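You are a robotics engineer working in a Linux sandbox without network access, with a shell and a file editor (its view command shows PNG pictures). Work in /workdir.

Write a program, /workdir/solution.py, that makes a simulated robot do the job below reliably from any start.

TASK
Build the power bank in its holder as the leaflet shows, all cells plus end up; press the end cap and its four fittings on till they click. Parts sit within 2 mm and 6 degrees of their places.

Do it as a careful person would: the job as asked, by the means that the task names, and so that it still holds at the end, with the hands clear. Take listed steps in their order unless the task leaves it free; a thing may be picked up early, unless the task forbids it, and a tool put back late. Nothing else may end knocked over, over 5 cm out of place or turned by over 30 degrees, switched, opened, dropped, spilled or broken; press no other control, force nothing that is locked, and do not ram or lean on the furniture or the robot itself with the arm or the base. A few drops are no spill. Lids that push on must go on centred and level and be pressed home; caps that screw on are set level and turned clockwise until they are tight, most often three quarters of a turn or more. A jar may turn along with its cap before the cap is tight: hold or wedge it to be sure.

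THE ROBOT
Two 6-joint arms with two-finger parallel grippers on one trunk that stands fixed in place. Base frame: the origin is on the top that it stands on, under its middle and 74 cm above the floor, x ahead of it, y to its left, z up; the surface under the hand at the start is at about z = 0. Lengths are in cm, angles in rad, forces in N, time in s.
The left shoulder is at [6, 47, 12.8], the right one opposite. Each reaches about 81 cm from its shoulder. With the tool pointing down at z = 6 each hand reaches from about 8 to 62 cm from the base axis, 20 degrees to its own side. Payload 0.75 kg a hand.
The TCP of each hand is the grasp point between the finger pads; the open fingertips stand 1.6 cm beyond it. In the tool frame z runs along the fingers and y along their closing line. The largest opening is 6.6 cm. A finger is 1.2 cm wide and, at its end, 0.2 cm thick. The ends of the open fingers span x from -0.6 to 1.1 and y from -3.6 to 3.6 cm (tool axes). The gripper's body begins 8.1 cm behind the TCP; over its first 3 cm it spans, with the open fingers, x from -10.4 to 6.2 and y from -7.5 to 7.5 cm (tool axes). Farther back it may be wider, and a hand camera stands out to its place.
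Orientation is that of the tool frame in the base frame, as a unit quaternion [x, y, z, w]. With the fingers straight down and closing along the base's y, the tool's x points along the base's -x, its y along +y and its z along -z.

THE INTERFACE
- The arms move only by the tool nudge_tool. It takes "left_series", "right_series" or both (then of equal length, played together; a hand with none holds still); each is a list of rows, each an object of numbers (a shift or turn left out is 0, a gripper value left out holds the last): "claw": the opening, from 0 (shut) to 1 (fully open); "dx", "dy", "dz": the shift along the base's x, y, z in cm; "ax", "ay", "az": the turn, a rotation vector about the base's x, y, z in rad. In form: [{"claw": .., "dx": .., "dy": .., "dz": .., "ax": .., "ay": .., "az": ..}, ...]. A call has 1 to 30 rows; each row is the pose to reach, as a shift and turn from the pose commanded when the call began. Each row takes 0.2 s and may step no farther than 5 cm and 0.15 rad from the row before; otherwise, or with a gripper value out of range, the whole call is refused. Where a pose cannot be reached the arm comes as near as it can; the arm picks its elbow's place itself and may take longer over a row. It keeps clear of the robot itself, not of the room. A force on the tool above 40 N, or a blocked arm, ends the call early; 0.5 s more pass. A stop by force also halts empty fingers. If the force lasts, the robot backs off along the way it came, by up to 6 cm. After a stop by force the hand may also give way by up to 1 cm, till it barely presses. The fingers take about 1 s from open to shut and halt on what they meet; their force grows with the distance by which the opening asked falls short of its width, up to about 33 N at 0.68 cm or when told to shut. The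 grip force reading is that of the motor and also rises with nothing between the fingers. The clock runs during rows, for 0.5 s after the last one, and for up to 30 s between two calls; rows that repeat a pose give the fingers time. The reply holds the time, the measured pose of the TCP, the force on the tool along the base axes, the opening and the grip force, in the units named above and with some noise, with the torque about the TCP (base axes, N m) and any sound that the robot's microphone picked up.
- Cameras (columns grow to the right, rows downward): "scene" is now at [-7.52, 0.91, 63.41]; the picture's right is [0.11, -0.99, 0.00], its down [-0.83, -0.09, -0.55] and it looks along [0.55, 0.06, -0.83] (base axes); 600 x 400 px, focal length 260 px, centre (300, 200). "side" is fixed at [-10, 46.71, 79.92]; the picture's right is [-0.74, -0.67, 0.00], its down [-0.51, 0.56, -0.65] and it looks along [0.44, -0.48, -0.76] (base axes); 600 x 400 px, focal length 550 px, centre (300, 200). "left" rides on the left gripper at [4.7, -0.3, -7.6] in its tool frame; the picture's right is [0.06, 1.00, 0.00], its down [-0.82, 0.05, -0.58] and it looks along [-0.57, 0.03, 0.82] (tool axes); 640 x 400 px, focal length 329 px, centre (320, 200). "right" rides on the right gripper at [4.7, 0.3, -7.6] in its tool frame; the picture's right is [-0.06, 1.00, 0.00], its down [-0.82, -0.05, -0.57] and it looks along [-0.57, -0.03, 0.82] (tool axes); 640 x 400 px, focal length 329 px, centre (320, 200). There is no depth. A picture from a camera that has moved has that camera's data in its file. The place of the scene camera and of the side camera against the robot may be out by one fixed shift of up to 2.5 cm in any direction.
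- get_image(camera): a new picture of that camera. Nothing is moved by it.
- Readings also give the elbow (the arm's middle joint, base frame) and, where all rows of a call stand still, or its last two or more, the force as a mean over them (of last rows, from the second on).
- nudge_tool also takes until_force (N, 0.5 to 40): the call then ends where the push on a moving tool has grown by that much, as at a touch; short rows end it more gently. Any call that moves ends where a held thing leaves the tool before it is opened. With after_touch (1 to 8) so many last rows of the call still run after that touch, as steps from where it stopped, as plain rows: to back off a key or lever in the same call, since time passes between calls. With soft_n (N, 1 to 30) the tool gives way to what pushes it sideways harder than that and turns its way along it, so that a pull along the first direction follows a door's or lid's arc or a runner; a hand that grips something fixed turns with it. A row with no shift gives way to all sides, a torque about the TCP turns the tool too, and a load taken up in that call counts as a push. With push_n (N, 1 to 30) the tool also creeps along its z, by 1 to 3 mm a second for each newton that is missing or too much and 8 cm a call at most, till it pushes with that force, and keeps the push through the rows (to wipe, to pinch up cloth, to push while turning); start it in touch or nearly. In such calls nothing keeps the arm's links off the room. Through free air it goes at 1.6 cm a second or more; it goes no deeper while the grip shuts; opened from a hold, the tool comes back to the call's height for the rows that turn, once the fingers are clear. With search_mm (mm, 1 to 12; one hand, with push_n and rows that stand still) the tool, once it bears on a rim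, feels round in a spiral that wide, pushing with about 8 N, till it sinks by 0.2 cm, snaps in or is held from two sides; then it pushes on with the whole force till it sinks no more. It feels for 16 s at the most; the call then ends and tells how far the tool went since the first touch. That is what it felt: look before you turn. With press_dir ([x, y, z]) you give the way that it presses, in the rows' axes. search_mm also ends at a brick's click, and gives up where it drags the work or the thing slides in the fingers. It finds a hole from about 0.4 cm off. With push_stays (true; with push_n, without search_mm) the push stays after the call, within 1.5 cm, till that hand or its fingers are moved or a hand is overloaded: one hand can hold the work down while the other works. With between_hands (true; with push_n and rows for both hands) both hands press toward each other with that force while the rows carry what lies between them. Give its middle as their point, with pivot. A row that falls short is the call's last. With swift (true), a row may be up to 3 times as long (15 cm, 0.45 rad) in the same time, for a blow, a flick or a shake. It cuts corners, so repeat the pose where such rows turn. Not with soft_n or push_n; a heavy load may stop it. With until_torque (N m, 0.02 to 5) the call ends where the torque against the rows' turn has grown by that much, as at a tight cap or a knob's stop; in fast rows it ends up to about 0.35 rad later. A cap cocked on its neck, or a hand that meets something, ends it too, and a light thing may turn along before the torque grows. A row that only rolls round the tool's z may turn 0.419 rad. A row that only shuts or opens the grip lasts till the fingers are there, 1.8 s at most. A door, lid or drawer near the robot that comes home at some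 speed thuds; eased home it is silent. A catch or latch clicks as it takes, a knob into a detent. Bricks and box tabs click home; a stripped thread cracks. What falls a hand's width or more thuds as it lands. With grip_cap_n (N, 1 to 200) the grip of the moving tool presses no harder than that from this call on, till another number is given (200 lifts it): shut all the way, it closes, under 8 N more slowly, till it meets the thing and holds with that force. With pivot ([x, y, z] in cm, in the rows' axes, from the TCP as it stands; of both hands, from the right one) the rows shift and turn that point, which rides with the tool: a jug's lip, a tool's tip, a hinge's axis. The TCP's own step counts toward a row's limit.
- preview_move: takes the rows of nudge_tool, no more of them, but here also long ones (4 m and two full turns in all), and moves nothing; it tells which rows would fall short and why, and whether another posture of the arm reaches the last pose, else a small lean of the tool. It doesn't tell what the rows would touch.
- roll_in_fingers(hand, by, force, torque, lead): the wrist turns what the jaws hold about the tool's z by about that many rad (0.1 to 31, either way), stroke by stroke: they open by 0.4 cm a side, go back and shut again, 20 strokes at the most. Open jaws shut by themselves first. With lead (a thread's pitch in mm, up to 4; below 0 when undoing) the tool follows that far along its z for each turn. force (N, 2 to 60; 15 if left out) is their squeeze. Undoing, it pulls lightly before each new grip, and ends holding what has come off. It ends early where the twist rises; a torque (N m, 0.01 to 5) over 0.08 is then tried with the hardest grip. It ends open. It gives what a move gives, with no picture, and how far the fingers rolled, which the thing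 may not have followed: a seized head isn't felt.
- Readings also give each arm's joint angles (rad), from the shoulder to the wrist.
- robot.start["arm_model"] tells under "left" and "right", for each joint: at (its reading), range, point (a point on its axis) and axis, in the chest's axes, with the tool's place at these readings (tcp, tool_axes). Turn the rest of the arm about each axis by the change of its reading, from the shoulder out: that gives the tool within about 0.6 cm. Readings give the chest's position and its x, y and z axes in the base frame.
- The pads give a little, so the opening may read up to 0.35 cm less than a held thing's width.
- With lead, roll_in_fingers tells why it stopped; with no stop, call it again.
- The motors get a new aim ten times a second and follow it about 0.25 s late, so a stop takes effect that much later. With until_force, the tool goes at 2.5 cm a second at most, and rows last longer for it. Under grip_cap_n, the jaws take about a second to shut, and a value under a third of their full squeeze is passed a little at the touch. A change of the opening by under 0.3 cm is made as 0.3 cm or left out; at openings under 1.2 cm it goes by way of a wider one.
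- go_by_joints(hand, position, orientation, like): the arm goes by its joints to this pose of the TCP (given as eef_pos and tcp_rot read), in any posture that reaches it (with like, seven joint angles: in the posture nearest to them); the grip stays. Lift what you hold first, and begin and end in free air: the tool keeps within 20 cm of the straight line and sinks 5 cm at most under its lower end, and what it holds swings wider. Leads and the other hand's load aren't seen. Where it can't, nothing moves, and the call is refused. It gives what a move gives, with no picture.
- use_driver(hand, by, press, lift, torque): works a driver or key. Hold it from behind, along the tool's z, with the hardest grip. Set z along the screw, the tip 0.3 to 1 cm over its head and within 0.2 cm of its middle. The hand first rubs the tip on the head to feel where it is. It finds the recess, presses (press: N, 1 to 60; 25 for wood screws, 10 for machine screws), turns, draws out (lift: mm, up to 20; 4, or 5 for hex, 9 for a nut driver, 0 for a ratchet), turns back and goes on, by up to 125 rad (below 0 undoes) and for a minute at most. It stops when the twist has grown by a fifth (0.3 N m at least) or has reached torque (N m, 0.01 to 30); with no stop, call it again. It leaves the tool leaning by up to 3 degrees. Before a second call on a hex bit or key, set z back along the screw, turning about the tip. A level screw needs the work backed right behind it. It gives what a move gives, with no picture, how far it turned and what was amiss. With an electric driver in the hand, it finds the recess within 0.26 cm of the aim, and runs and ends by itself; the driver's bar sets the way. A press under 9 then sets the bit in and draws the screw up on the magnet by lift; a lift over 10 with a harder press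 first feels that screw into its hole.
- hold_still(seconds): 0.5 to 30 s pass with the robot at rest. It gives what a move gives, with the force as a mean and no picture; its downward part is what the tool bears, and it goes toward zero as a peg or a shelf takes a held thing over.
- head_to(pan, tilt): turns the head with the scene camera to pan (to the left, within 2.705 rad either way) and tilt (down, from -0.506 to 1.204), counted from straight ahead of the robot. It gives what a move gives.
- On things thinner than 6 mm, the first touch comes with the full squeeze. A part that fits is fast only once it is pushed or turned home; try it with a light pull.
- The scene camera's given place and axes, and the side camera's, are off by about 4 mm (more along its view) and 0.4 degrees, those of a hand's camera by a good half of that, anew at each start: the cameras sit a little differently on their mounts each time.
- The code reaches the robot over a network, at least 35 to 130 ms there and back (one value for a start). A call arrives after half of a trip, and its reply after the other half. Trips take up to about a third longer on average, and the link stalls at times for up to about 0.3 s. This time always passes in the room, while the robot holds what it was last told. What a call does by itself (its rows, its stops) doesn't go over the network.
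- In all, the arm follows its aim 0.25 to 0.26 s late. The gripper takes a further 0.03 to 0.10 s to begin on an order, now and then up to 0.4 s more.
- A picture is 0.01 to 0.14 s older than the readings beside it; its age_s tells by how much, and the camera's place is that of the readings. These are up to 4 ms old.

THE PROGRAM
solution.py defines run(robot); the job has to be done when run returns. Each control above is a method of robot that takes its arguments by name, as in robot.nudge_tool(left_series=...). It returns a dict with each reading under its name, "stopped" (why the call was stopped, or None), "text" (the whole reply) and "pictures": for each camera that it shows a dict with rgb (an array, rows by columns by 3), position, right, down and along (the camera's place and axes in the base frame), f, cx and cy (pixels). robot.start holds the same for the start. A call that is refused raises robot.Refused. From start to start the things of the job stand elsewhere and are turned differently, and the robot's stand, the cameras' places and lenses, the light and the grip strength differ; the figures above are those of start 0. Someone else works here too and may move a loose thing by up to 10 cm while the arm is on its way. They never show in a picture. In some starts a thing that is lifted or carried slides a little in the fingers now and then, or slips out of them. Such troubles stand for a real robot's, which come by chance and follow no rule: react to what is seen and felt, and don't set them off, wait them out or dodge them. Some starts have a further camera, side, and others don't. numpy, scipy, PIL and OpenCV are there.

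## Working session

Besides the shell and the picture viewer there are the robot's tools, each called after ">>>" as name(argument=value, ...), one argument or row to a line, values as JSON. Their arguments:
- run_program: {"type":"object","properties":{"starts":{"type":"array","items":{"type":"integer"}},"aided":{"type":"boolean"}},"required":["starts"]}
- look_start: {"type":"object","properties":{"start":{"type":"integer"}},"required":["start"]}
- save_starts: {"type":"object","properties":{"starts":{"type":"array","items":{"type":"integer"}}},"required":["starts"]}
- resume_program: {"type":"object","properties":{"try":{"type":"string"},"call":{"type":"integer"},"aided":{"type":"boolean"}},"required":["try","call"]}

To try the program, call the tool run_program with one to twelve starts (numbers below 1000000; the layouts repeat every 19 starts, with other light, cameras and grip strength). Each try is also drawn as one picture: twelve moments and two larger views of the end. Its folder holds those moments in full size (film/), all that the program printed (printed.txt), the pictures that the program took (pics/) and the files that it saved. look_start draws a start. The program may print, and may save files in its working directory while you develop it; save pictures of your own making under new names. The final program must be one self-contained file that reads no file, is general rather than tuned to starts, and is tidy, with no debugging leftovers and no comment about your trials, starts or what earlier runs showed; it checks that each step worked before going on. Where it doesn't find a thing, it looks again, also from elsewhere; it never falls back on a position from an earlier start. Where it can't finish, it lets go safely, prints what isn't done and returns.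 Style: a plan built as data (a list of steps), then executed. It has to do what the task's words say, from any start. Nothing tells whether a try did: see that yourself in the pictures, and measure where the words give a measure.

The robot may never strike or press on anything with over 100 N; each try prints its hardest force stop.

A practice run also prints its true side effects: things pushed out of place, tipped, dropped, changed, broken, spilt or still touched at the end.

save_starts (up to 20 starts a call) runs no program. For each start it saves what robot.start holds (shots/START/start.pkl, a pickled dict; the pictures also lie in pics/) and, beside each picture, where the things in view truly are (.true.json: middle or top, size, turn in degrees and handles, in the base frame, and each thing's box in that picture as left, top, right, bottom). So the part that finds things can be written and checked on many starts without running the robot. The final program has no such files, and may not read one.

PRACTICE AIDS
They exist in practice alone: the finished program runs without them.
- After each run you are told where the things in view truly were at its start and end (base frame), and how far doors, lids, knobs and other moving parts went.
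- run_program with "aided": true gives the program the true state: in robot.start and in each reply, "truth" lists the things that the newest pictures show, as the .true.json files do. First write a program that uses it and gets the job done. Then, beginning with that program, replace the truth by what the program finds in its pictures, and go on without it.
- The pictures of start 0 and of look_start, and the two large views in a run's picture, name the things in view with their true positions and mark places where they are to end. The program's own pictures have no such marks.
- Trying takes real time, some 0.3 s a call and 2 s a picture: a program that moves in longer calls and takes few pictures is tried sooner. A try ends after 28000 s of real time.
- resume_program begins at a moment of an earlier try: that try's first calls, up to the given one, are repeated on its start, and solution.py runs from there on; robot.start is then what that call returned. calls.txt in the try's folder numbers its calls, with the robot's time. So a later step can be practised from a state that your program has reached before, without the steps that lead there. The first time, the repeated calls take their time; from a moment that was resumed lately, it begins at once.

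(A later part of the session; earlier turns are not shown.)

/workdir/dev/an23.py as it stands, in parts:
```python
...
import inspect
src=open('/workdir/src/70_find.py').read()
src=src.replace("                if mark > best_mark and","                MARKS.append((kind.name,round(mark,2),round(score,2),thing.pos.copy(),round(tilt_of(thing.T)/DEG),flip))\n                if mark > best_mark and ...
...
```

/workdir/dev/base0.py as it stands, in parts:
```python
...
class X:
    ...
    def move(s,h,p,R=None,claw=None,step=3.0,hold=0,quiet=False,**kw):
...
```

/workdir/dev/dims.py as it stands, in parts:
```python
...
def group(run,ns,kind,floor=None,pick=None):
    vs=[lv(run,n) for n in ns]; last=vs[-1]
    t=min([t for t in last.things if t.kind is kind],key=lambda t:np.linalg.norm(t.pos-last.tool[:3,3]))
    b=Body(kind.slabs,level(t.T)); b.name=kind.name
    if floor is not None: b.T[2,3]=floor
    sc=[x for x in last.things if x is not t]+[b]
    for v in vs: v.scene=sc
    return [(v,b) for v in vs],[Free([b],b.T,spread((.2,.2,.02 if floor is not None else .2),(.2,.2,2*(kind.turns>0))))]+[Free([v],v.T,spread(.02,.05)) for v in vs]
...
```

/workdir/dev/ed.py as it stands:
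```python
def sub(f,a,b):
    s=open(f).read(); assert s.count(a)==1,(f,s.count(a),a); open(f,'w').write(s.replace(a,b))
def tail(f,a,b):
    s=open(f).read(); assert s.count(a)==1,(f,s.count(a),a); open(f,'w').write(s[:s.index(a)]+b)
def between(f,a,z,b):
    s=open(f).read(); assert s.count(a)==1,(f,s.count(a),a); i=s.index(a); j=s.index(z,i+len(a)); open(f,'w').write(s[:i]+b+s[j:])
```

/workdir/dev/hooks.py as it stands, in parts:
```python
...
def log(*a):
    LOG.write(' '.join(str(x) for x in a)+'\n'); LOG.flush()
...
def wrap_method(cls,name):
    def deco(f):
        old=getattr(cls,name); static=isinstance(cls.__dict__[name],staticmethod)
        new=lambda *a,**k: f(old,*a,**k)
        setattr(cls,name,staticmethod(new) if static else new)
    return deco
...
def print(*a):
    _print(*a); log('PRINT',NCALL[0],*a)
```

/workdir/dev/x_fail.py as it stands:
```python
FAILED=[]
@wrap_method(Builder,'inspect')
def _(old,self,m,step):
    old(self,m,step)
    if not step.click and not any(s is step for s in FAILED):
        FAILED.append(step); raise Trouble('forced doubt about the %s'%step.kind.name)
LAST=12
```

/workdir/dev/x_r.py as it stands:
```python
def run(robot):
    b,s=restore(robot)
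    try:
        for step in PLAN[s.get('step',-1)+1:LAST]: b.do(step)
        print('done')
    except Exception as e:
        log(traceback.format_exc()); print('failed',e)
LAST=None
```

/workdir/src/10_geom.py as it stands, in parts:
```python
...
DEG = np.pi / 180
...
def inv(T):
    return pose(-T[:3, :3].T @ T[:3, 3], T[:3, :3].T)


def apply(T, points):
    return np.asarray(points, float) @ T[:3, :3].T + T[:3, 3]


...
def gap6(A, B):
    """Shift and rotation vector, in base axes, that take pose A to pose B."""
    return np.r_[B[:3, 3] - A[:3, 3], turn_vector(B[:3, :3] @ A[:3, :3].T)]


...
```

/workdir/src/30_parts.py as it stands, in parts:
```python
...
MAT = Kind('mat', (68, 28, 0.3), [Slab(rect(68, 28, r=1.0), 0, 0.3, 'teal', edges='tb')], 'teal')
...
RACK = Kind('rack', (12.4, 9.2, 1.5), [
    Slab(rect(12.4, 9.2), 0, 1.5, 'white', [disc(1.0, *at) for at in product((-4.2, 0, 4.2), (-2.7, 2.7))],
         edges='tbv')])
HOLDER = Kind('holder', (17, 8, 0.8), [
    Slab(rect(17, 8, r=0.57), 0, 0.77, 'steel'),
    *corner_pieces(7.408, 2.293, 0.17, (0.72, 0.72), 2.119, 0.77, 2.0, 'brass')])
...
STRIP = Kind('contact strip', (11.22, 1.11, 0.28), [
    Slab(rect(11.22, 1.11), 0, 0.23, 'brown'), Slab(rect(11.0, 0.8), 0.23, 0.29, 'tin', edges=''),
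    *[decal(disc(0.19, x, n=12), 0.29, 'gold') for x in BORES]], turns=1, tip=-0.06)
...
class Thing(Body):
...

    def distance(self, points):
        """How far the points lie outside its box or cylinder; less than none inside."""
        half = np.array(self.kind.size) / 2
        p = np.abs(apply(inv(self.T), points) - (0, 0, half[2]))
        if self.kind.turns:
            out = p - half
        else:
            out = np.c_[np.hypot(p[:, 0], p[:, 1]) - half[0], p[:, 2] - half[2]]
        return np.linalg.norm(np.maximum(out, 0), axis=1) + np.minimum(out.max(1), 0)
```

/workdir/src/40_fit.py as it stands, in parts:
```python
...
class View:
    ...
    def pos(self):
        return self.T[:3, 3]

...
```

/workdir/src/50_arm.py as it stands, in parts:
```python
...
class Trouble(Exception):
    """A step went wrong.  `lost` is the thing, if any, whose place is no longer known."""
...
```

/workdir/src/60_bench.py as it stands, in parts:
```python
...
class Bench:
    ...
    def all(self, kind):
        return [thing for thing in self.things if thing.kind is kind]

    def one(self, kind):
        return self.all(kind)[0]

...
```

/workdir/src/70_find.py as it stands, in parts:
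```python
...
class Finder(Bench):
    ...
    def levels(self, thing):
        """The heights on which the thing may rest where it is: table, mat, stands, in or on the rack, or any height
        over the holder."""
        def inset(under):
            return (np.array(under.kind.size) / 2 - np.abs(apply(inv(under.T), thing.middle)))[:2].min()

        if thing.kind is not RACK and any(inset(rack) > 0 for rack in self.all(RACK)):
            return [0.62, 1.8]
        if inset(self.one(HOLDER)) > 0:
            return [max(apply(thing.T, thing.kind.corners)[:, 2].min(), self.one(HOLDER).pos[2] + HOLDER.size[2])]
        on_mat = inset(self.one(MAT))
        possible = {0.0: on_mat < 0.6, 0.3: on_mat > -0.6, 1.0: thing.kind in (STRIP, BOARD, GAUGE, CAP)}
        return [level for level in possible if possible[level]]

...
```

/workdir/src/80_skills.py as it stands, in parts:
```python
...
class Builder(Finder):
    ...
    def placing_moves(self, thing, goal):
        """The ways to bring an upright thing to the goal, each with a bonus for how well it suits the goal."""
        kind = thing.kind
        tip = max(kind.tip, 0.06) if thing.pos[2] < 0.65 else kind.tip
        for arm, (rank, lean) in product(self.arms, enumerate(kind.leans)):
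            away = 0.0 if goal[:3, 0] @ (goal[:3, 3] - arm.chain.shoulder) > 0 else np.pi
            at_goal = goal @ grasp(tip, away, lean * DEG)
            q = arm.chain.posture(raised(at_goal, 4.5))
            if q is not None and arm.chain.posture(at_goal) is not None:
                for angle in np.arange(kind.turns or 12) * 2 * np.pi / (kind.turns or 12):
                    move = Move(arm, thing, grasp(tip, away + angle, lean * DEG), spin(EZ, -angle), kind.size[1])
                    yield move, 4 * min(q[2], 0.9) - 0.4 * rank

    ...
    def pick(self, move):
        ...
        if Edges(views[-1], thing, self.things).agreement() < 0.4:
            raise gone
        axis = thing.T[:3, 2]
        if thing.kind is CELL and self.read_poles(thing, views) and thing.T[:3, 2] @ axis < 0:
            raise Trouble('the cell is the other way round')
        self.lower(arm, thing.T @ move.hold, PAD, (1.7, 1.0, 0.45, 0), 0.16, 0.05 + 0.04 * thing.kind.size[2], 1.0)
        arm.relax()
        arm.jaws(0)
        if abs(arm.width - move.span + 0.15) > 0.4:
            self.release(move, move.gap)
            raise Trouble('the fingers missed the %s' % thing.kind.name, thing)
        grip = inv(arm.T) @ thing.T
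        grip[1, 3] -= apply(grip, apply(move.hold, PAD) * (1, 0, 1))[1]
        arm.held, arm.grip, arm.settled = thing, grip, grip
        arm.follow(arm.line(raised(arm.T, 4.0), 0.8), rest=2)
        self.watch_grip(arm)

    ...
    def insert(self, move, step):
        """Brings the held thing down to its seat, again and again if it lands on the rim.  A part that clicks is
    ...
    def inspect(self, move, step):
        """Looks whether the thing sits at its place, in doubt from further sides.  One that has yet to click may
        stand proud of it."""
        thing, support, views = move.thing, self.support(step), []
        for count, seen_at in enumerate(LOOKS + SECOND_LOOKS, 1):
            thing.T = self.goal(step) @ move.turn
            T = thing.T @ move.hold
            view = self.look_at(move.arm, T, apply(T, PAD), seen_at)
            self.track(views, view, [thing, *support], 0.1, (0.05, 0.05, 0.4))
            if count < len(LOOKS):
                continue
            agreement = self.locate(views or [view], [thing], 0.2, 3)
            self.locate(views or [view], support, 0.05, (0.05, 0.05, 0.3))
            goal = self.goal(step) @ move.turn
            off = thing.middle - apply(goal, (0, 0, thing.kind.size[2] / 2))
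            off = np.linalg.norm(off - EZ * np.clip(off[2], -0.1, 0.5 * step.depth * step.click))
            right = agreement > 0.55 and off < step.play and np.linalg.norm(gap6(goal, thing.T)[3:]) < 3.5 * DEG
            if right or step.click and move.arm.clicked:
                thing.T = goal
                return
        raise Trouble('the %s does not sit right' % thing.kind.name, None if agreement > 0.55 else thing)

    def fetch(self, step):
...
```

```bash
cd /workdir && cat src/50_arm.py src/55_space.py
```

```text
# ---------------------------------------------------------------- the arms

class Trouble(Exception):
    """A step went wrong.  `lost` is the thing, if any, whose place is no longer known."""

    def __init__(self, what, lost=None):
        super().__init__(what)
        self.lost = lost


class NoWay(Trouble):
    """The arm cannot get there."""


class Chain:
    """The kinematics of one arm, with the errors of its joint readings."""

    JOINTS = [0, 1, 3, 4, 5, 6]
    UNSURE = np.r_[[2.5 * DEG] * 6, [0.6 * DEG] * 4, [0.5] * 3, [0.4 * DEG] * 3]

    def __init__(self, model, chest):
        self.at, self.range, points, axes = (np.array(model[key], float)[self.JOINTS]
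                                             for key in ('at', 'range', 'point', 'axis'))
        self.points, self.axes = apply(chest, points), unit(axes) @ chest[:3, :3].T
        self.home = chest @ pose(model['tcp'], Rotation.from_matrix(np.array(model['tool_axes']).T).as_matrix())
        self.shoulder = self.points[1]
        self.errors = np.zeros(len(self.UNSURE))

    def nominal(self, q):
        """The tool's pose, its Jacobian and the places of the joints, if the readings were true."""
        R, t, axes, points = np.eye(3), np.zeros(3), [], []
        for axis, point, angle in zip(self.axes, self.points, q - self.at):
            axes.append(R @ axis)
            points.append(R @ point + t)
            R = R @ turn(axis * angle)
            t = points[-1] - R @ point
        T, axes, points = pose(t, R) @ self.home, np.array(axes), np.array(points)
        return T, np.vstack([np.cross(axes, T[:3, 3] - points).T, axes.T]), points

    def bent(self, q, errors=None):
        """The same with the errors: offsets of the joints, their sag under gravity and a shift of the whole arm."""
        errors = self.errors if errors is None else errors
        T, J, _ = self.nominal(q)
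        lever = (J[2] - 12 * np.cross(J[3:].T, T[:3, 2])[:, 2]) / 50
        T, J, points = self.nominal(q + errors[:6] + np.r_[0, errors[6:10], 0] * lever)
        return step6(errors[10:]) @ T, J, points

    def tool(self, q):
        return self.bent(q)[0]

    def solve(self, T, q, model=None):
        """The joints near q that bring the tool to T, or None."""
        for _ in range(20):
            now, J, _ = (model or self.bent)(q)
            dq = np.linalg.solve(J + 1e-9 * np.eye(6), gap6(now, T))
            size = np.abs(dq).max()
            q = q + dq * min(1.0, 0.5 / max(size, 1e-9))
            if size < 2e-5:
                return q
        return None

    def posture(self, T):
        """The joints for T with the elbow up and the wrist bent down, or None if a joint would be near its end."""
        wrist = T[:3, 3] - 20 * T[:3, 2] - self.shoulder
        if np.linalg.norm(wrist) > 59.0:
            return None
        q = self.at.copy()
        before = self.points[4] - self.shoulder
        q[0] = wrap(q[0] + (np.arctan2(wrist[1], wrist[0]) - np.arctan2(before[1], before[0])) * self.axes[0, 2])
        q[1:5] = 0.4, 1.1, 0.0, 1.5
        now, J, _ = self.nominal(q)
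        spun = now[:3, :3].T @ T[:3, :3]
        q[5] += np.arctan2(spun[1, 0] - spun[0, 1], spun[0, 0] + spun[1, 1]) * np.sign(J[3:, 5] @ now[:3, 2])
        q = self.solve(T, q)
        if q is None:
            return None
        q[5] = wrap(q[5])
        return q if self.usable(q, 0.08) else None

    def usable(self, q, margin):
        """Whether the posture is clear of the joints' ends and of awkward folds, with the elbow over the stand."""
        inside = (q > self.range[:, 0] + margin).all() and (q < self.range[:, 1] - margin).all()
        elbow = abs(self.shoulder[1]) + (8.0 - 30.6 * np.sin(q[1] + 0.2)) * np.sin(q[0]) + 3 * abs(np.cos(q[0]))
        bent = q[2] > 0.25 + 3.5 * margin and q[4] > 0.2 + margin and abs(q[3]) < 1.8 - margin
        return inside and bent and elbow < 58.5 - 6 * margin


class Arm:
    """Moves one arm.  Friction keeps each joint behind its aim, so the aim is set that far ahead (`slack`)."""

    BAND = np.array([2.2, 14.0, 6.0, 3.5, 7.0, 3.5]) * 1e-3
    GIVE = np.array([0, 5.0, 5.0, 0, 20.0, 0]) * 1e-5  # rad for each N cm

    def __init__(self, robot, side):
        self.robot, self.side = robot, side
        start = robot.start
        chest = pose(start['chest position'], Rotation.from_matrix(np.array(start['chest axes']).T).as_matrix())
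        self.chain = Chain(start['arm_model'][side], chest)
        self.slack = np.zeros(6)
        self.held = self.grip = self.settled = None
        self.clicked = False
        self.take(start)
        self.full = self.width
        self.mount = inv(self.read) @ View(start['pictures'][side]).T

    def take(self, reply):
        self.reply = reply
        self.read = pose(reply[self.side + '_eef_pos'], Rotation.from_quat(reply[self.side + '_tcp_rot']).as_matrix())
        q = np.array(reply[self.side + '_joint angles'])[Chain.JOINTS]
        exact = self.chain.solve(self.read, q, self.chain.nominal)
        self.q = q if exact is None else exact
        self.width, self.force = reply[self.side + '_width'], reply[self.side + '_force']
        if self.held:
            self.held.T = self.T @ self.grip

    @property
    def T(self):
        return self.chain.tool(self.q)

    def bearing(self, point):
        """The direction from the shoulder to the point."""
        return np.arctan2(*(point - self.chain.shoulder)[1::-1])

    def view(self):
        view = View(self.robot.get_image(camera=self.side)['pictures'][self.side], self.T @ self.mount)
        view.hand = Fingers(view, self.mount, self.width)
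        return view

    def send(self, rows, width=None):
        """Runs rows of shifts and turns; tells whether they ran to their end."""
        series = [dict(zip(('dx', 'dy', 'dz', 'ax', 'ay', 'az'), map(float, row))) for row in rows]
        if width is not None:
            series = [dict(row, claw=float(np.clip(width / self.full, 0, 1))) for row in series]
        try:
            self.take(self.robot.nudge_tool(**{self.side + '_series': series}))
        except self.robot.Refused as refusal:
            raise NoWay('the %s arm refuses: %s' % (self.side, refusal)) from None
        heard = str(self.reply.get('heard'))
        self.clicked = (self.clicked or 'snap' in heard or 'click' in heard) and 'pop' not in heard
        if self.reply['stopped']:
            self.slack = np.zeros(6)
        return not self.reply['stopped']

    def jaws(self, width):
        return self.send(np.zeros((2, 6)), width)

    def relax(self):
        """Takes the slack out of the aim, so that the arm does not creep on."""
        row, self.slack = -self.chain.nominal(self.q)[1] @ self.slack, np.zeros(6)
        self.send([row])

    def press(self):
        """Leans straight down, 3 N harder each time, till it clicks; then eases off, but not so far as to pull."""
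        J = self.chain.nominal(self.q)[1]
        lean, count = -3 * J[2] * self.GIVE, 0
        while count < 16 and not self.clicked and self.force[2] < 27 and np.linalg.norm(self.force) < 35:
            if not self.send([J @ lean]):
                return
            count += 1
        back = count / 2 if self.clicked else count
        if count and self.send(np.linspace(0, -back * J @ lean, 5)[1:]):
            self.slack = self.slack + (count - back) * lean

    def follow(self, path, width=None, rest=0):
        """Runs through a list of joint angles, and rests for some rows at its end."""
        path = list(path) + [path[-1]] * rest
        for first in range(0, len(path), 28):
            origin, before, rows = self.chain.tool(self.q + self.slack), path[first - 1] if first else self.q, []
            last = np.zeros(6)
            for q in path[first:first + 28]:
                self.slack = np.where(np.abs(q - before) > 3e-4, np.sign(q - before) * self.BAND, self.slack)
                step = gap6(origin, self.chain.tool(q + self.slack)) - last
                last = last + step / max(1.0, np.linalg.norm(step[:3]) / 4.8, np.linalg.norm(step[3:]) / 0.14)
                rows.append(last)
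                before = q
            if not self.send(rows, width):
                return False
        return True

    def error(self, T, point):
        """The shift of a point in the tool's frame, and the turn, that are missing to pose T."""
        return gap6(self.T @ pose(point), T @ pose(point))

    def creep(self, want):
        """A short shift and turn of the tool.  The arm ignores tiny turns, so a turn starts with a wiggle."""
        turning, roll = want[3:].any(), self.T[:3, 2]
        used, J = np.repeat([1, turning], 3), self.chain.nominal(self.q)[1]
        n = int(np.ceil(max(np.linalg.norm(want[:3]) / 0.5, np.linalg.norm(want[3:]) / 0.05, 0.5)))
        shares, wiggle = np.arange(1, n + 1)[:, None] / n, np.zeros((n + turning, 6))
        if turning:
            shares = np.vstack([shares[:1] / 2, shares])
            wiggle[:-1, 3:] = roll * 0.02
        step = want.copy()
        for _ in range(25):
            rows, slack = shares * step + wiggle, self.slack
            aims = np.linalg.solve(J, rows.T).T
            for change in np.diff(aims, axis=0, prepend=0):
                slack = np.clip(slack + change, -self.BAND, self.BAND)
            step += (want - J @ (aims[-1] - slack + self.slack)) * used
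        before = self.q
        if not self.send(rows):
            return False
        went = self.q - before
        self.slack = np.where((np.abs(went) > 4e-3) & (not turning), np.sign(went) * self.BAND, slack)
        return True

    def steer(self, T, point, turning=False, gain=1.0):
        """One short step down that brings a point in the tool's frame to where it is at pose T."""
        want = self.error(T, point) * np.r_[gain, gain, 1, [turning] * 3]
        want[2] = min(want[2], -0.05)
        want[:3] -= np.cross(want[3:], self.T[:3, :3] @ point)
        if not self.creep(want):
            raise Trouble('the hand met something')
        return self.error(T, point)

    def line(self, T, cm=1.0, q=None):
        """The joint angles along the straight way to T, as far as the arm reaches."""
        path = [self.q if q is None else q]
        start = self.chain.tool(path[0])
        gap = gap6(start, T)
        n = int(np.ceil(max(np.linalg.norm(gap[:3]) / cm, np.linalg.norm(gap[3:]) / 0.07, 0.5)))
        for k in range(1, n + 1):
            q = self.chain.solve(moved(start, gap * k / n), path[-1])
            if q is None or not self.chain.usable(q, 0.02):
                break
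            path.append(q)
        return path[1:] or path

    def arc(self, start, goal):
        """The joint angles between two postures, all joints in step, easing in and out."""
        speeds = np.array([self.chain.nominal(q)[1] @ (goal - start) for q in np.linspace(start, goal, 5)])
        n = max(np.linalg.norm(speeds[:, :3], axis=1).max() / 3.0, np.linalg.norm(speeds[:, 3:], axis=1).max() / 0.1)
        steps = np.r_[0.5, np.ones(int(n)), 0.5]
        return [start + (goal - start) * part for part in np.cumsum(steps) / steps.sum()]
# ---------------------------------------------------------------- keeping clear

def lattice(xs, ys, zs, radius):
    """Balls (x, y, z, radius) on a grid."""
    points = np.stack(np.meshgrid(xs, ys, zs), -1).reshape(-1, 3)
    return np.c_[points, np.full(len(points), radius)]


def finger_balls():
    balls = []
    for z in (1.4, 0.8, 0.1, -0.7, -1.6, -2.5, -3.5, -5.0, -6.5):
        part = min((1.46 - z) / 5, 1.2)
        xs, ys = np.linspace(-0.11 - 1.8 * part, 0.94 + 0.9 * part, 3), (0.5 * part + 0.1, 2.6 * part + 0.2)
        balls.append(lattice(xs, ys, [z], 0.1 + 0.35 * part))
    return np.vstack(balls)


FINGER = finger_balls()
PALM = np.vstack([lattice((-2, 0, 2), np.linspace(-6.8, 6.8, 9), [-8.8], 1.4),
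                  lattice((3.5, 5.3), (-1, 1), [-8.2], 1.6),
                  lattice((-9.6, -7, -4.5), (-1.5, 1.5), (-11.3, -13.5), 1.6),
                  lattice([0], [0], (-12, -15, -18, -21), 4.5)])
POLE = [Thing(Kind('foot of the pole', (10.6, 10.6, 7.6), [Slab(disc(4.7), 0, 5, 'grey')], turns=0), np.eye(4)),
        Thing(Kind('pole', (7.2, 7.2, 70), [], turns=0), spin(EY, -5 * DEG))]


def room(arm, q, width, obstacles, load=None, table=True):
    """How far the arm in posture q, with the points `load` in its tool frame, stays from table and obstacles."""
    T, _, joints = arm.chain.bent(q)
    finger = FINGER + (0, width / 2, 0, 0)
    balls = np.vstack([finger, finger * (1, -1, 1, 1), PALM] + ([] if load is None else [np.c_[load, load[:, 0] * 0]]))
    points = np.vstack([apply(T, balls[:, :3]), np.linspace(joints[2], joints[4], 7)])
    radii = np.r_[balls[:, 3], np.full(7, 4.0)]
    least = (points[:, 2] - radii).min() if table else 5.0
    for thing in obstacles:
        near = np.linalg.norm(points - thing.middle, axis=1) - radii < np.linalg.norm(thing.kind.size) / 2 + least
        if near.any():
            least = min(least, (thing.distance(points[near]) - radii[near]).min())
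    return least


def lifted(arm, q, height):
    """Posture q with the arm swung up, at the shoulder while that leans forward, till the tool is that high."""
    q = q.copy()
    while arm.chain.tool(q)[2, 3] < height and q[2] > 0.4:
        q[1 if q[1] > -0.1 else 2] -= 0.02
        q[4] += 0.02 * (q[4] < 2.05)
    return q


def detour(arm, goal, free):
    """A way to the posture `goal`, found by growing a tree from each end toward random postures; or None."""
    def grow(tree, target):
        branch = min(tree, key=lambda vias: np.linalg.norm((vias[-1] - target) * (3, 3, 2, 1, 1, 0.6)))
        steps = arm.arc(branch[-1], target)
        clear = list(takewhile(free, steps))
        tree.append(branch + clear[-1:])
        return tree[-1], len(clear) == len(steps)

    chance, trees = np.random.default_rng(0), [[[arm.q]], [[goal]]]
    for order in (1, -1) * 150:
        first, second = trees[::order]
        target = arm.q + (goal - arm.q) * chance.random() + chance.normal(size=6) * (0.3, 0.3, 0.4, 0.3, 0.4, 0.8)
        one = grow(first, target)[0]
        other, met = grow(second, one[-1])
        if met:
            vias, path = (one + other[-2::-1])[::order], []
            while len(vias) > 1:
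                far = next((k for k in range(len(vias) - 1, 1, -1) if all(map(free, arm.arc(vias[0], vias[k])))), 1)
                path, vias = path + arm.arc(vias[0], vias[far]) + [vias[far]], vias[far:]
            return path
    return None


def route(arm, goal, width, obstacles):
    """The lowest of some plain ways to the posture `goal` that keeps clear, else a detour, else None."""
    load = apply(arm.grip, arm.held.outline()) if arm.held else None
    ends = np.array([room(arm, q, width, obstacles, load) for q in (arm.q, goal)])
    tips = np.array([arm.chain.tool(q)[:3, 3] for q in (arm.q, goal)])

    def free(q, margin=0.9, plumb=True, climb=0.8):
        """Whether there is that margin, or nearly as much room as at an end close by, and the hand has climbed."""
        tip = arm.chain.tool(q)[:3, 3]
        away = np.linalg.norm((tips - tip) * (1, 1, not plumb), axis=1)
        return (arm.chain.usable(q, 0) and tip[2] > min(11, *(tips[:, 2] + climb * away - 0.5)) * (climb > 0)
                and room(arm, q, width, obstacles, load) >= min(margin, *(ends - 0.15 + 0.1 * margin * away)))

    for margin, plumb in ((1.5, 0), (1.5, 3), (0.7, 0), (0.7, 3), (0.7, 7)):
        up, down = ([q] + (arm.line(raised(arm.chain.tool(q), plumb), q=q) if plumb else []) for q in (arm.q, goal))
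        for height, drawn_in in ((0, 0), (11, 0), (14, 0), (18, 0), (23, 0), (18, 0.4), (25, 0.4), (25, -0.4)):
            vias = [lifted(arm, q, height) for q in (up[-1], down[-1])]
            if drawn_in:
                vias.insert(1, lifted(arm, sum(vias) / 2 + np.array([0, -0.7, 1, 0, -0.3, 0]) * drawn_in, height))
            path = list(up)
            for q in vias + down[-1:]:
                if np.abs(q - path[-1]).max() > 1e-6:
                    path += arm.arc(path[-1], q)
            path = path[1:] + down[-2::-1] or [goal]
            if all(free(q, margin, plumb, 0) for q in path):
                return path
    return detour(arm, goal, free)
```

```bash
cd /workdir && for f in $(grep -l "has slipped" runs/*/log.txt); do echo "== $f"; grep -v "creep\|locate\|stops so far" $f | grep -B5 -A4 "has slipped" | cut -c1-140 | head -24; done | head -150
```

```text
== runs/026_start39/log.txt
  SINK 1115 from [1.5 2.4 6.8] mm [ 0.6 -0.1 -0.1] deg rests -0.05 owed 0.26 now [ 0.1  0.5 -0.5] mm [ 0.7 -0.1 -0.1] deg
  jaws [-0.1 -0.6 -0.5] mm [-0.1  0.   0.1] deg w 3.33
 PICK 1118 port cover left [ 17.01 -11.95   0.52] tilt 0 gap 1.4 tool z [-0.06 -0.2  -0.98]
  jaws [ 0.9 -0.3  0.9] mm [-0.1 -0.1 -0.1] deg w 0.44
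  grip 1134 False agree 0.25 moved [-0.  0.  0.] mm [0. 0. 0.] deg w 0.44
PRINT 1134 the port cover has slipped in the fingers; trying again
 SETDOWN 1135 port cover [14. 12.  0.]
  grip 1137 True agree 0.43 moved [-1.1  0.   8.3] mm [-0.  -4.5  0. ] deg w 0.44
  SINK 1146 from [-0.  -1.5  6.7] mm [-0.  -0.1  0.5] deg rests -0.52 owed 0.00 now [-0.1 -0.8 -5.2] mm [-0.1  0.   0.5] deg
  jaws [0.5 0.4 0. ] mm [ 0.1 -0.1  0. ] deg w 2.55
== runs/027_start58/log.txt
  SINK 1134 from [0.1 2.1 7. ] mm [ 0.  -0.3  0.3] deg rests 0.03 owed 0.28 now [-0.7  1.   0.3] mm [ 0.2 -0.2  0.6] deg
  jaws [ 1.7 -1.1 -0.9] mm [-0.2 -0.1 -0.1] deg w 2.56
 PICK 1137 port cover right [ 16.95 -11.87   0.53] tilt 0 gap 1.4 tool z [-0.  0. -1.]
  jaws [-0.6  0.2  0.1] mm [-0.1 -0.2 -0.2] deg w 1.64
  grip 1152 False agree 0.30 moved [-0.  0. -0.] mm [0. 0. 0.] deg w 1.64
PRINT 1152 the port cover has slipped in the fingers; trying again
 SETDOWN 1153 port cover [ 14. -12.   0.]
  grip 1155 False agree 0.38 moved [-0.  0. -0.] mm [0. 0. 0.] deg w 1.64
  SINK 1168 from [ 1.1 -1.3 22.3] mm [-0.   0.1 -0. ] deg rests -0.04 owed 0.24 now [ 0.3  1.2 -0.4] mm [-0.2 -0.   0.2] deg
  jaws [-0.7 -0.5 -0.2] mm [-0.1  0.1  0.2] deg w 3.28
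--
  SINK 1200 from [-0.4 -0.1  6.4] mm [-0.3  0.2  0.2] deg rests 0.03 owed 0.21 now [-0.3  0.2  0.3] mm [-0.2  0.1  0.3] deg
  jaws [-0.5 -1.9 -1.6] mm [ 0.   0.2 -0.1] deg w 3.23
 PICK 1203 port cover right [ 13.97 -11.98   0.53] tilt 0 gap 1.4 tool z [ 0.  0. -1.]
  jaws [0.9 0.1 0.1] mm [ 0.1 -0.2  0. ] deg w 1.68
  grip 1218 False agree 0.00 moved [-0.  0.  0.] mm [0. 0. 0.] deg w 1.68
PRINT 1218 the port cover has slipped in the fingers; trying again
 SETDOWN 1219 port cover [ 14. -12.   0.]
  grip 1221 False agree 0.00 moved [-0.  0.  0.] mm [0. 0. 0.] deg w 1.68
  SINK 1234 from [ 0.1  1.9 22.2] mm [ 0.4 -0.1 -0.3] deg rests -0.09 owed 0.21 now [ 0.   0.3 -0.9] mm [ 0.4 -0.  -0.1] deg
  jaws [-0.3 -0.6 -0.3] mm [-0.2  0.   0. ] deg w 3.25
== runs/027_start62/log.txt
 PICK 321 cell left [17.45 27.54  3.57] tilt 0 gap 1.4 tool z [-0.16 -0.07 -0.98]
  POLES [323, 325, 328] tilt 0 [[3.21, 6.24, 10.39], [None, None, None]]
  jaws [0.2 0.3 0. ] mm [ 0.1  0.  -0.1] deg w 1.71
   call 335 {} {'stopped': 'stopped in row 5 (left hand): the held thing left the tool; the commanded pose is now the measured one', 'stoppe
  grip 336 False agree 0.04 moved [-0.  0.  0.] mm [0. 0. 0.] deg w 0.0
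PRINT 336 the cell has slipped in the fingers; trying again
EXAMINE [17.58 27.67  1.  ] left [340, 342]
  FOUND cell [17.52 27.73  3.57] z 0.32 tilt 0 yaw 174 ['0.68', '1.00']
SEARCHED time 466 cpu 57
SAVED f342.pkl call 342
== runs/028_start76/log.txt
 PICK 269 cell left [5.61 8.51 3.24] tilt 0 gap 1.4 tool z [-0.03 -0.31 -0.95]
  POLES [271, 273, 276] tilt 0 [[5.07, 6.68, 10.0], [None, None, None]]
  jaws [-1.4 -0.7  0.3] mm [-0.1  0.3 -0.1] deg w 1.71
   call 283 {} {'stopped': 'stopped in row 7 (left hand): the held thing left the tool; the commanded pose is now the measured one', 'stoppe
  grip 284 False agree 0.02 moved [0. 0. 0.] mm [0. 0. 0.] deg w 0.0
PRINT 284 the cell has slipped in the fingers; trying again
EXAMINE [5.57 8.61 1.  ] left [287, 289]
  FOUND cell [2.18 8.16 1.03] z 1.08 tilt 91 yaw -85 ['0.72', '0.66']
SEARCHED time 588 cpu 55
SAVED f289.pkl call 289
== runs/028_start81/log.txt
  grip 947 True agree 0.66 moved [-0.1  0.  -0.4] mm [ 0.   0.9 -0. ] deg w 0.93
  SINK 955 from [-0.1 -0.5  7.5] mm [ 0.1 -0.1  0.2] deg rests 0.37 owed 0.33 now [-0.2 -0.   3.7] mm [ 0.9 -0.3  0.2] deg
  PRESS 11 steps, clicked False [-1.3 -3.  -2.6] mm [-0.7  0.2  0.2] deg
  RANGE -0.11
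  grip 971 False agree 0.07 moved [ 0. -0.  0.] mm [0. 0. 0.] deg w 0.9
PRINT 971 the port cover has slipped in the fingers; trying again
 SETDOWN 972 port cover [  5. -12.   0.]
  grip 974 True agree 1.00 moved [-0.6 -0.  -3.8] mm [ 0.  -1.2 -0. ] deg w 0.9
  SINK 981 from [-0.1  0.3  6.1] mm [ 0.1  0.  -0.2] deg rests 0.03 owed 0.21 now [0.1 0.2 0.3] mm [ 0.2 -0.1  0.1] deg
  jaws [ 1.   0.7 -0. ] mm [ 0.3 -0.1  0.4] deg w 2.54
== runs/028_start88/log.txt
 PICK 388 cell left [37.19 36.52  0.87] tilt 90 gap 1.4 tool z [-0.01 -0.71 -0.71]
  POLES [390, 392, 395] tilt 90 [[None, None, None], [None, None, None]]
  jaws [-0.2  0.   0. ] mm [-0.1  0.  -0.2] deg w 1.68
   call 402 {} {'stopped': 'stopped in row 7 (left hand): the held thing left the tool; the commanded pose is now the measured one', 'stoppe
  grip 403 False agree 0.02 moved [0. 0. 0.] mm [0. 0. 0.] deg w 0.0
PRINT 403 the cell has slipped in the fingers; trying again
EXAMINE [37.04 36.46  1.  ] left [406, 408]
  FOUND cell [36.48 36.47  1.  ] z 1.03 tilt 90 yaw -179 ['0.86', '0.86']
SEARCHED time 793 cpu 60
SAVED f408.pkl call 408
```

```bash
cd /workdir && cat > /tmp/e1.py <<'EOF'
import sys; sys.path.insert(0,'dev')
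from ed import *
sub('src/30_parts.py','''    def distance(self, points):
        """How far the points lie outside its box''','''    def inset(self, other):
        """How far the middle of the other thing lies inside its footprint."""
        return (np.array(self.kind.size) / 2 - np.abs(apply(inv(self.T), other.middle)))[:2].min()

    def distance(self, points):
        """How far the points lie outside its box''')
between('src/70_find.py','''        def inset(under):''','''        possible = {0.0''','''        holder, on_mat = self.one(HOLDER), self.one(MAT).inset(thing)
        if thing.kind is not RACK and any(rack.inset(thing) > 0 for rack in self.all(RACK)):
            return [0.62, 1.8]
        if holder.inset(thing) > 0:
            return [max(apply(thing.T, thing.kind.corners)[:, 2].min(), holder.pos[2] + HOLDER.size[2])]
''')
sub('src/80_skills.py','''        tip = max(kind.tip, 0.06) if thing.pos[2] < 0.65 else kind.tip
''','''        lies_flush = thing.pos[2] < 0.65 or kind is STRIP and self.one(HOLDER).inset(thing) > 0
        tip = max(kind.tip, 0.06) if lies_flush else kind.tip
''')
sub('src/80_skills.py','''            raise Trouble('the fingers missed the %s' % thing.kind.name, thing)
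''','''            on_table = self.one(HOLDER).inset(thing) < 0
            raise Trouble('the fingers missed the %s' % thing.kind.name, thing if on_table else None)
''')
sub('src/80_skills.py','''            right = agreement > 0.55 and off < step.play and np.linalg.norm(gap6(goal, thing.T)[3:]) < 3.5 * DEG
            if right or step.click and move.arm.clicked:
                thing.T = goal
                return
        raise Trouble('the %s does not sit right' % thing.kind.name, None if agreement > 0.55 else thing)
''','''            amiss = max(off / step.play, np.linalg.norm(gap6(goal, thing.T)[3:]) / (3.5 * DEG))
            if agreement > 0.55 and amiss < min(1 + 0.2 * self.tries, 1.4) or step.click and move.arm.clicked:
                thing.T = goal
                return
        thing.T = thing.T if agreement > 0.55 else goal
        raise Trouble('the %s does not sit right' % thing.kind.name)
''')
EOF
python3 /tmp/e1.py && sed -n '/def levels/,/def settle/p' src/70_find.py && ls runs/032_start126/*.pkl | grep -v "/v" ; ls runs/031_start126/*.pkl | grep -v "/v"; grep SAVED runs/031_start126/log.txt | head -12; cat dev/build.sh
```

```text
    def levels(self, thing):
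        """The heights on which the thing may rest where it is: table, mat, stands, in or on the rack, or any height
        over the holder."""
        holder, on_mat = self.one(HOLDER), self.one(MAT).inset(thing)
        if thing.kind is not RACK and any(rack.inset(thing) > 0 for rack in self.all(RACK)):
            return [0.62, 1.8]
        if holder.inset(thing) > 0:
            return [max(apply(thing.T, thing.kind.corners)[:, 2].min(), holder.pos[2] + HOLDER.size[2])]
        possible = {0.0: on_mat < 0.6, 0.3: on_mat > -0.6, 1.0: thing.kind in (STRIP, BOARD, GAUGE, CAP)}
        return [level for level in possible if possible[level]]

    def settle(self, views, thing, cm):
runs/032_start126/moves.pkl
runs/032_start126/s5.pkl
runs/032_start126/s6.pkl
runs/031_start126/cal.pkl
runs/031_start126/f130.pkl
runs/031_start126/moves.pkl
runs/031_start126/s0.pkl
runs/031_start126/s1.pkl
runs/031_start126/s2.pkl
runs/031_start126/s3.pkl
runs/031_start126/s4.pkl
runs/031_start126/s5.pkl
runs/031_start126/s6.pkl
runs/031_start126/s7.pkl
SAVED cal.pkl call 43
SAVED f130.pkl call 130
SAVED s0.pkl call 176
SAVED s1.pkl call 223
SAVED s2.pkl call 277
SAVED s3.pkl call 323
SAVED s4.pkl call 370
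SAVED s5.pkl call 446
SAVED s6.pkl call 508
SAVED s7.pkl call 547
#!/bin/sh
# usage: build.sh [extra files appended after src/*.py; a .pkl is embedded as STATE]  -> solution.py
cd /workdir
python3 - "$@" <<'P'
import glob,sys,base64
fs=sorted(glob.glob('src/*.py'))+sys.argv[1:]
def text(f): return 'STATE=%r'%base64.b64encode(open(f,'rb').read()) if f.endswith('.pkl') else open(f).read().strip('\n')
open('solution.py','w').write('\n\n\n'.join(map(text,fs))+'\n')
compile(open('solution.py').read(),'solution.py','exec')
P
```

```bash
cd /workdir && cat > dev/x_abort.py <<'EOF'
@wrap_method(Finder,'overview')
def _(old,self):
    raise RuntimeError('search went to the overview')
EOF
dev/build.sh dev/hooks.py dev/x_r.py dev/x_fail.py dev/x_abort.py runs/031_start126/s6.pkl && echo built && tail -c 300 solution.py | head -3 | cut -c1-50; sed -n '150,200p' dev/hooks.py
```

```text
built
BlXZQoR7+BNATqSowVR7+Jzgdfb9IgR7/v/y5I6KceZWV1dXOM
@wrap_method(Builder,'do')
def _(old,self,step):
    i=[k for k,x in enumerate(PLAN) if x is step][0]; log('STEP',i,step.kind.name,NCALL[0],'time %.0f cpu %.0f'%(time.time()-T0,time.process_time()))
    try: r=old(self,step)
    except Exception as e:
        log(traceback.format_exc())
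        raise e if isinstance(e,Trouble) else Trouble('CRASH %r'%e)
    save(self,'s%d.pkl'%i,step=i); return r
@wrap_method(Finder,'search')
def _(old,self,*a):
    n=NCALL[0]; old(self,*a)
    if NCALL[0]>n+2: log('SEARCHED time %.0f cpu %.0f'%(time.time()-T0,time.process_time())); save(self,'f%d.pkl'%NCALL[0],step=sum(t.built for t in self.things)-2)
_print=print
def print(*a):
    _print(*a); log('PRINT',NCALL[0],*a)
```

>>> resume_program(
  try="031_start126",
  call=508,
)

```text
start 126: the program ran to its end; ended at 1197 s after 351 calls; force stops 0; side effects: none; picture: runs/033_start126/film.png
truly, at the start (base frame, cm): purple cell middle [15.6, 12.4, 3.3], turned -88.0 degrees; purple cell middle [26.6, 16.0, 3.9], turned -90.0 degrees; purple cell middle [22.8, 6.0, 3.6], turned 177.0 degrees; purple cell middle [37.3, 36.4, 0.9], turned 179.0 degrees; purple cell middle [32.0, 16.0, 3.9], turned -90.0 degrees; purple cell middle [32.0, 11.8, 3.9], turned -90.0 degrees; orange cell spacer middle [39.8, 23.5, 1.0], turned -88.0 degrees; contact strip middle [45.8, 23.5, 1.1], turned -92.0 degrees; green charge board middle [39.8, 7.5, 1.4], turned -88.0 degrees; charge gauge middle [45.8, 7.5, 1.3], turned -90.0 degrees; blue aluminium sleeve middle [46.6, -15.9, 3.8], turned 116.0 degrees; white end cap middle [37.8, -21.5, 1.5], turned -90.0 degrees; rubber port cover middle [23.3, -3.9, 0.9], turned 108.0 degrees; rubber port cover middle [24.2, -20.6, 0.9], turned -74.0 degrees; red power button middle [9.7, -1.4, 0.6], turned -27.0 degrees; yellow torch lens middle [23.6, -9.0, 0.9], turned 0.0 degrees
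truly, at the end (base frame, cm): purple cell middle [30.4, 1.5, 4.7], turned -81.0 degrees; purple cell middle [30.3, -0.5, 4.7], turned -112.0 degrees; purple cell middle [30.4, -6.7, 4.7], turned -176.0 degrees; purple cell middle [30.3, 3.6, 4.7], turned -48.0 degrees; purple cell middle [30.4, -4.6, 4.7], turned -114.0 degrees; purple cell middle [30.3, -2.6, 4.7], turned -112.0 degrees; orange cell spacer middle [30.3, -1.6, 8.0], turned -90.0 degrees; contact strip middle [30.4, -1.6, 8.3], turned -90.0 degrees; green charge board middle [13.0, -11.8, 0.4], turned -12.0 degrees; charge gauge middle [10.7, -12.2, 0.8], turned -145.0 degrees; blue aluminium sleeve middle [46.6, -15.9, 3.8], turned 116.0 degrees; white end cap middle [37.8, -21.5, 1.5], turned -90.0 degrees; rubber port cover middle [23.3, -3.9, 0.9], turned 108.0 degrees; rubber port cover middle [24.2, -20.6, 0.9], turned -74.0 degrees; red power button middle [9.7, -1.4, 0.6], turned -27.0 degrees; yellow torch lens middle [23.6, -9.0, 0.9], turned 0.0 degrees
forced doubt about the contact strip; trying again
forced doubt about the board; trying again
forced doubt about the gauge; trying again
the place for the gauge cannot be seen; trying again
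the place for the gauge cannot be seen; trying again
the gauge is not where it was; trying again
the gauge is not where it was; trying again
failed CRASH RuntimeError('search went to the overview')
```

```bash
cd /workdir && grep -v "creep\|locate\|stops so far\|EXAMINE" runs/033_start126/log.txt | cut -c1-160 | sed -n '1,200p' | awk '/STEP 9/{p=1} p' | head -60
```

```text
STEP 9 gauge 707 time 289 cpu 14
 PICK 707 gauge left [45.91  7.86  1.31] tilt 0 gap 1.4 tool z [ 0.   -0.1  -0.99]
  jaws [ 0.4 -0.2 -0.1] mm [0.  0.  0.1] deg w 1.09
  grip 735 True agree 0.94 moved [-0.1  0.  -0.1] mm [ 0.1  0.9 -0.1] deg w 1.09
  tips in part [0.27 0.39]
  grip 737 True agree 0.97 moved [ 0.  -0.1 -0. ] mm [ 0.   0.3 -0.1] deg w 1.09
  grip 739 True agree 0.98 moved [-0.  -0.   0.1] mm [-0.  -0.3  0. ] deg w 1.08
  grip 742 True agree 0.86 moved [ 0. -0. -0.] mm [-0.   0.2 -0. ] deg w 1.08
  SINK 752 from [0.2 0.1 4.9] mm [ 0.3 -0.1  0.2] deg rests 0.04 owed 0.53 now [ 0.1 -0.3  0.4] mm [-0.5 -0.6  0.1] deg
  jaws [0.1 0.7 0.3] mm [0.3 0.  0. ] deg w 2.09
RESULT gauge True [-0.4 -0.3  0.8] mm [-0.2  0.6 -0.2] deg
PRINT 759 forced doubt about the gauge; trying again
 PICK 759 gauge right [30.5  -2.11  8.92] tilt 0 gap 1.4 tool z [ 0. -0. -1.]
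  jaws [-0.4 -0.  -0.5] mm [-0.1  0.1 -0.1] deg w 1.34
  grip 775 True agree 0.99 moved [0.  0.1 0. ] mm [-0.1  0.2  0.1] deg w 1.34
  tips in part [0.15 0.14]
  grip 777 True agree 0.99 moved [-0. -0. -0.] mm [ 0.   0.  -0.1] deg w 1.34
  UNUSED 777
  grip 779 True agree 0.98 moved [ 0.  0. -0.] mm [-0.  0.  0.] deg w 1.34
  UNUSED 779
  grip 782 True agree 0.99 moved [-0.  0. -0.] mm [-0.   0.1  0. ] deg w 1.34
  UNUSED 782
PRINT 782 the place for the gauge cannot be seen; trying again
 SETDOWN 783 gauge [ 14. -12.   0.]
  grip 785 True agree 0.71 moved [ 0.1 -0.   0. ] mm [ 0.   0.3 -0.1] deg w 1.34
  SINK 792 from [0.  0.1 6. ] mm [-0.   0.1  0.1] deg rests 0.13 owed 0.30 now [0.2 0.4 1.3] mm [0.2 0.  0.1] deg
  jaws [-0.2 -0.6 -0.9] mm [-0.1  0.  -0.1] deg w 2.84
 PICK 796 gauge right [ 14.02 -11.95   0.3 ] tilt 0 gap 1.4 tool z [-0.  0. -1.]
  jaws [-0.4  0.1  0.6] mm [ 0. -0. -0.] deg w 1.11
  grip 817 True agree 0.50 moved [-0.4 -0.1 -0.5] mm [-0.   0.3  0. ] deg w 1.08
  tips in part [0.3  0.31]
  grip 819 True agree 0.95 moved [0.1 0.  0. ] mm [-0.   0.3  0.1] deg w 1.08
  UNUSED 819
  grip 821 True agree 0.96 moved [ 0. -0. -0.] mm [-0.  0. -0.] deg w 1.08
  UNUSED 821
  grip 824 True agree 0.87 moved [-0.  0.  0.] mm [-0.  -0.1  0. ] deg w 1.08
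  UNUSED 824
PRINT 824 the place for the gauge cannot be seen; trying again
 SETDOWN 825 gauge [ 11. -12.   0.]
  grip 827 False agree 0.14 moved [-0.  0.  0.] mm [0. 0. 0.] deg w 1.08
  SINK 837 from [-0.9 -0.9 22.2] mm [ 0.1 -0.  -0.1] deg rests 0.66 owed 0.15 now [-0.   0.6  6.6] mm [ 1.3 -0.1 -0. ] deg
  jaws [-0.3 -0.4 -0.8] mm [-0.1  0.1  0.1] deg w 2.79
 PICK 841 gauge right [ 10.99 -11.93   0.3 ] tilt 0 gap 1.4 tool z [ 0.  0. -1.]
PRINT 845 the gauge is not where it was; trying again
  FOUND gauge [ 10.84 -12.41   1.3 ] z 1.00 tilt 0 yaw -139 ['0.67', '0.60']
SEARCHED time 424 cpu 25
SAVED f850.pkl call 850
 PICK 850 gauge right [ 10.84 -12.41   1.3 ] tilt 0 gap 1.4 tool z [ 0.08  0.07 -0.99]
PRINT 854 the gauge is not where it was; trying again
Traceback (most recent call last):
  File "solution.py", line 2151, in _
    try: r=old(self,step)
           ~~~^^^^^^^^^^^
  File "solution.py", line 1937, in do
    self.search(places)
    ~~~~~~~~~~~^^^^^^^^
  File "solution.py", line 2089, in <lambda>
    new=lambda *a,**k: f(old,*a,**k)
                       ~^^^^^^^^^^^^
  File "solution.py", line 2158, in _
```

```bash
cd /workdir && awk '/PICK 759/{p=1} p' runs/033_start126/log.txt | head -24 | cut -c1-170; echo; grep -h "tips in part" -B12 runs/03[01]_*/log.txt | grep -A12 "PICK.*gauge" | grep "tips in part" | head -30; python3 - <<'EOF'
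import glob,re,collections
d=collections.defaultdict(list)
for f in glob.glob('/workdir/runs/02[6-9]_*/log.txt')+glob.glob('/workdir/runs/03[01]_*/log.txt'):
    L=open(f).read().split('\n'); k=None
    for l in L:
        m=re.match(r' PICK \d+ (.*?) (left|right) .* tilt (\d+)',l)
        if m: k=m.group(1) if int(m.group(3))<5 else None
        m=re.match(r'  jaws .* w ([\d.]+)',l)
        if m and k: d[k].append(float(m.group(1))); k=None
import numpy as np
for k,v in d.items(): print(k,len(v),np.percentile(v,[0,5,50,95,100]))
EOF
```

```text
 PICK 759 gauge right [30.5  -2.11  8.92] tilt 0 gap 1.4 tool z [ 0. -0. -1.]
  locate 762 gauge agree 0.99 moved [-0.2  0.9 -0.2] mm [-0.  -0.1 -0. ] deg at [30.49 -2.03  8.59] tilt 0.2
  locate 764 gauge agree 1.00 moved [ 0.2 -0.2  0.2] mm [-0.1 -0.1  0. ] deg at [30.51 -2.04  8.61] tilt 0.3
  locate 764 gauge agree 1.00 moved [ 0.1 -0.1  0.2] mm [-0.4 -0.7  0. ] deg at [30.51 -2.06  8.63] tilt 1.1
  locate 764 gauge agree 1.00 moved [-0.1 -0.   0.1] mm [-0. -0.  0.] deg at [30.51 -2.04  8.61] tilt 0.0
  locate 767 gauge agree 1.00 moved [ 0.  -0.  -0.1] mm [-0.1 -0.  -0.1] deg at [30.51 -2.05  8.6 ] tilt 0.2
   creep 768 T z 12.09 err [ 0.4 -1.1 -0.6] mm [-0.2 -0.2  0.3] deg F [4.3, 5.2, 6.1]
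   creep 769   z 11.39 err [0.1 0.1 1.2] mm [-0.1 -0.3  0.5] deg F [2.6, 4.2, 6.4]
   creep 770 T z 10.84 err [-0.9 -0.   0. ] mm [-0.   0.3 -0.2] deg F [2.0, 4.8, 5.1]
   creep 771   z 10.39 err [-0.1  0.7 -0.5] mm [-0.   0.4 -0.4] deg F [2.1, 4.6, 6.0]
  jaws [-0.4 -0.  -0.5] mm [-0.1  0.1 -0.1] deg w 1.34
  grip 775 True agree 0.99 moved [0.  0.1 0. ] mm [-0.1  0.2  0.1] deg w 1.34
  tips in part [0.15 0.14]
  grip 777 True agree 0.99 moved [-0. -0. -0.] mm [ 0.   0.  -0.1] deg w 1.34
  locate 777 board agree 0.20 moved [-0.1 -0.2  0. ] mm [0. 0. 0.] deg at [30.49 -1.34  8.46] tilt 0.1
  locate 777 board agree 0.36 moved [-3.5  0.3  0.1] mm [-0. -0. -0.] deg at [30.15 -1.29  8.46] tilt 0.1
  locate 777 board agree 0.38 moved [-4.   2.1  0.1] mm [-0.  -0.   0.3] deg at [30.09 -1.11  8.47] tilt 0.1
  UNUSED 777
  grip 779 True agree 0.98 moved [ 0.  0. -0.] mm [-0.  0.  0.] deg w 1.34
  locate 779 board agree 0.06 moved [ 0.7  0.2 -0. ] mm [-0.  -0.   0.1] deg at [30.57 -1.3   8.45] tilt 0.1
  locate 779 board agree 0.08 moved [ 1.3 -0.8 -0. ] mm [ 0.  -0.   0.1] deg at [30.63 -1.39  8.45] tilt 0.1
  locate 779 board agree 0.25 moved [ 2.7 -4.1 -0. ] mm [-0.  0. -0.] deg at [30.76 -1.73  8.45] tilt 0.1
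  UNUSED 779
  grip 782 True agree 0.99 moved [-0.  0. -0.] mm [-0.   0.1  0. ] deg w 1.34

  tips in part [0.25 0.37]
  tips in part [0.16 0.16]
  tips in part [0.22 0.23]
  tips in part [0.39 0.4 ]
  tips in part [0.36 0.57]
  tips in part [0.22 0.32]
  tips in part [0.23 0.44]
  tips in part [0.32 0.33]
cell 281 [1.65 1.66 1.69 1.72 1.72]
spacer 46 [2.29 2.3  2.31 2.33 2.34]
contact strip 44 [0.96 0.97 0.99 1.01 1.01]
board 45 [1.87  1.87  1.89  1.908 1.91 ]
gauge 44 [1.07 1.07 1.09 1.1  1.11]
sleeve 48 [2.81   2.81   2.82   2.8465 2.85  ]
end cap 44 [2.77 2.77 2.78 2.81 2.81]
red button 45 [1.01 1.03 1.06 1.08 1.09]
yellow lens 45 [0.   1.02 1.05 1.08 1.09]
port cover 108 [0.44 0.83 0.86 1.53 1.68]
```

```bash
cd /workdir && cat > /tmp/e2.py <<'EOF'
import sys; sys.path.insert(0,'dev')
from ed import *
sub('src/80_skills.py','''        if abs(arm.width - move.span + 0.15) > 0.4:
''','''        if abs(arm.width - move.span + 0.13) > (0.4 if thing.kind.tumbles else 0.18):
''')
EOF
python3 /tmp/e2.py && grep SAVED runs/033_start126/log.txt && dev/build.sh dev/hooks.py dev/x_r.py dev/x_fail.py dev/x_abort.py runs/033_start126/s8.pkl && echo built
```

```text
SAVED s7.pkl call 611
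SAVED s8.pkl call 707
SAVED f850.pkl call 850
built
```

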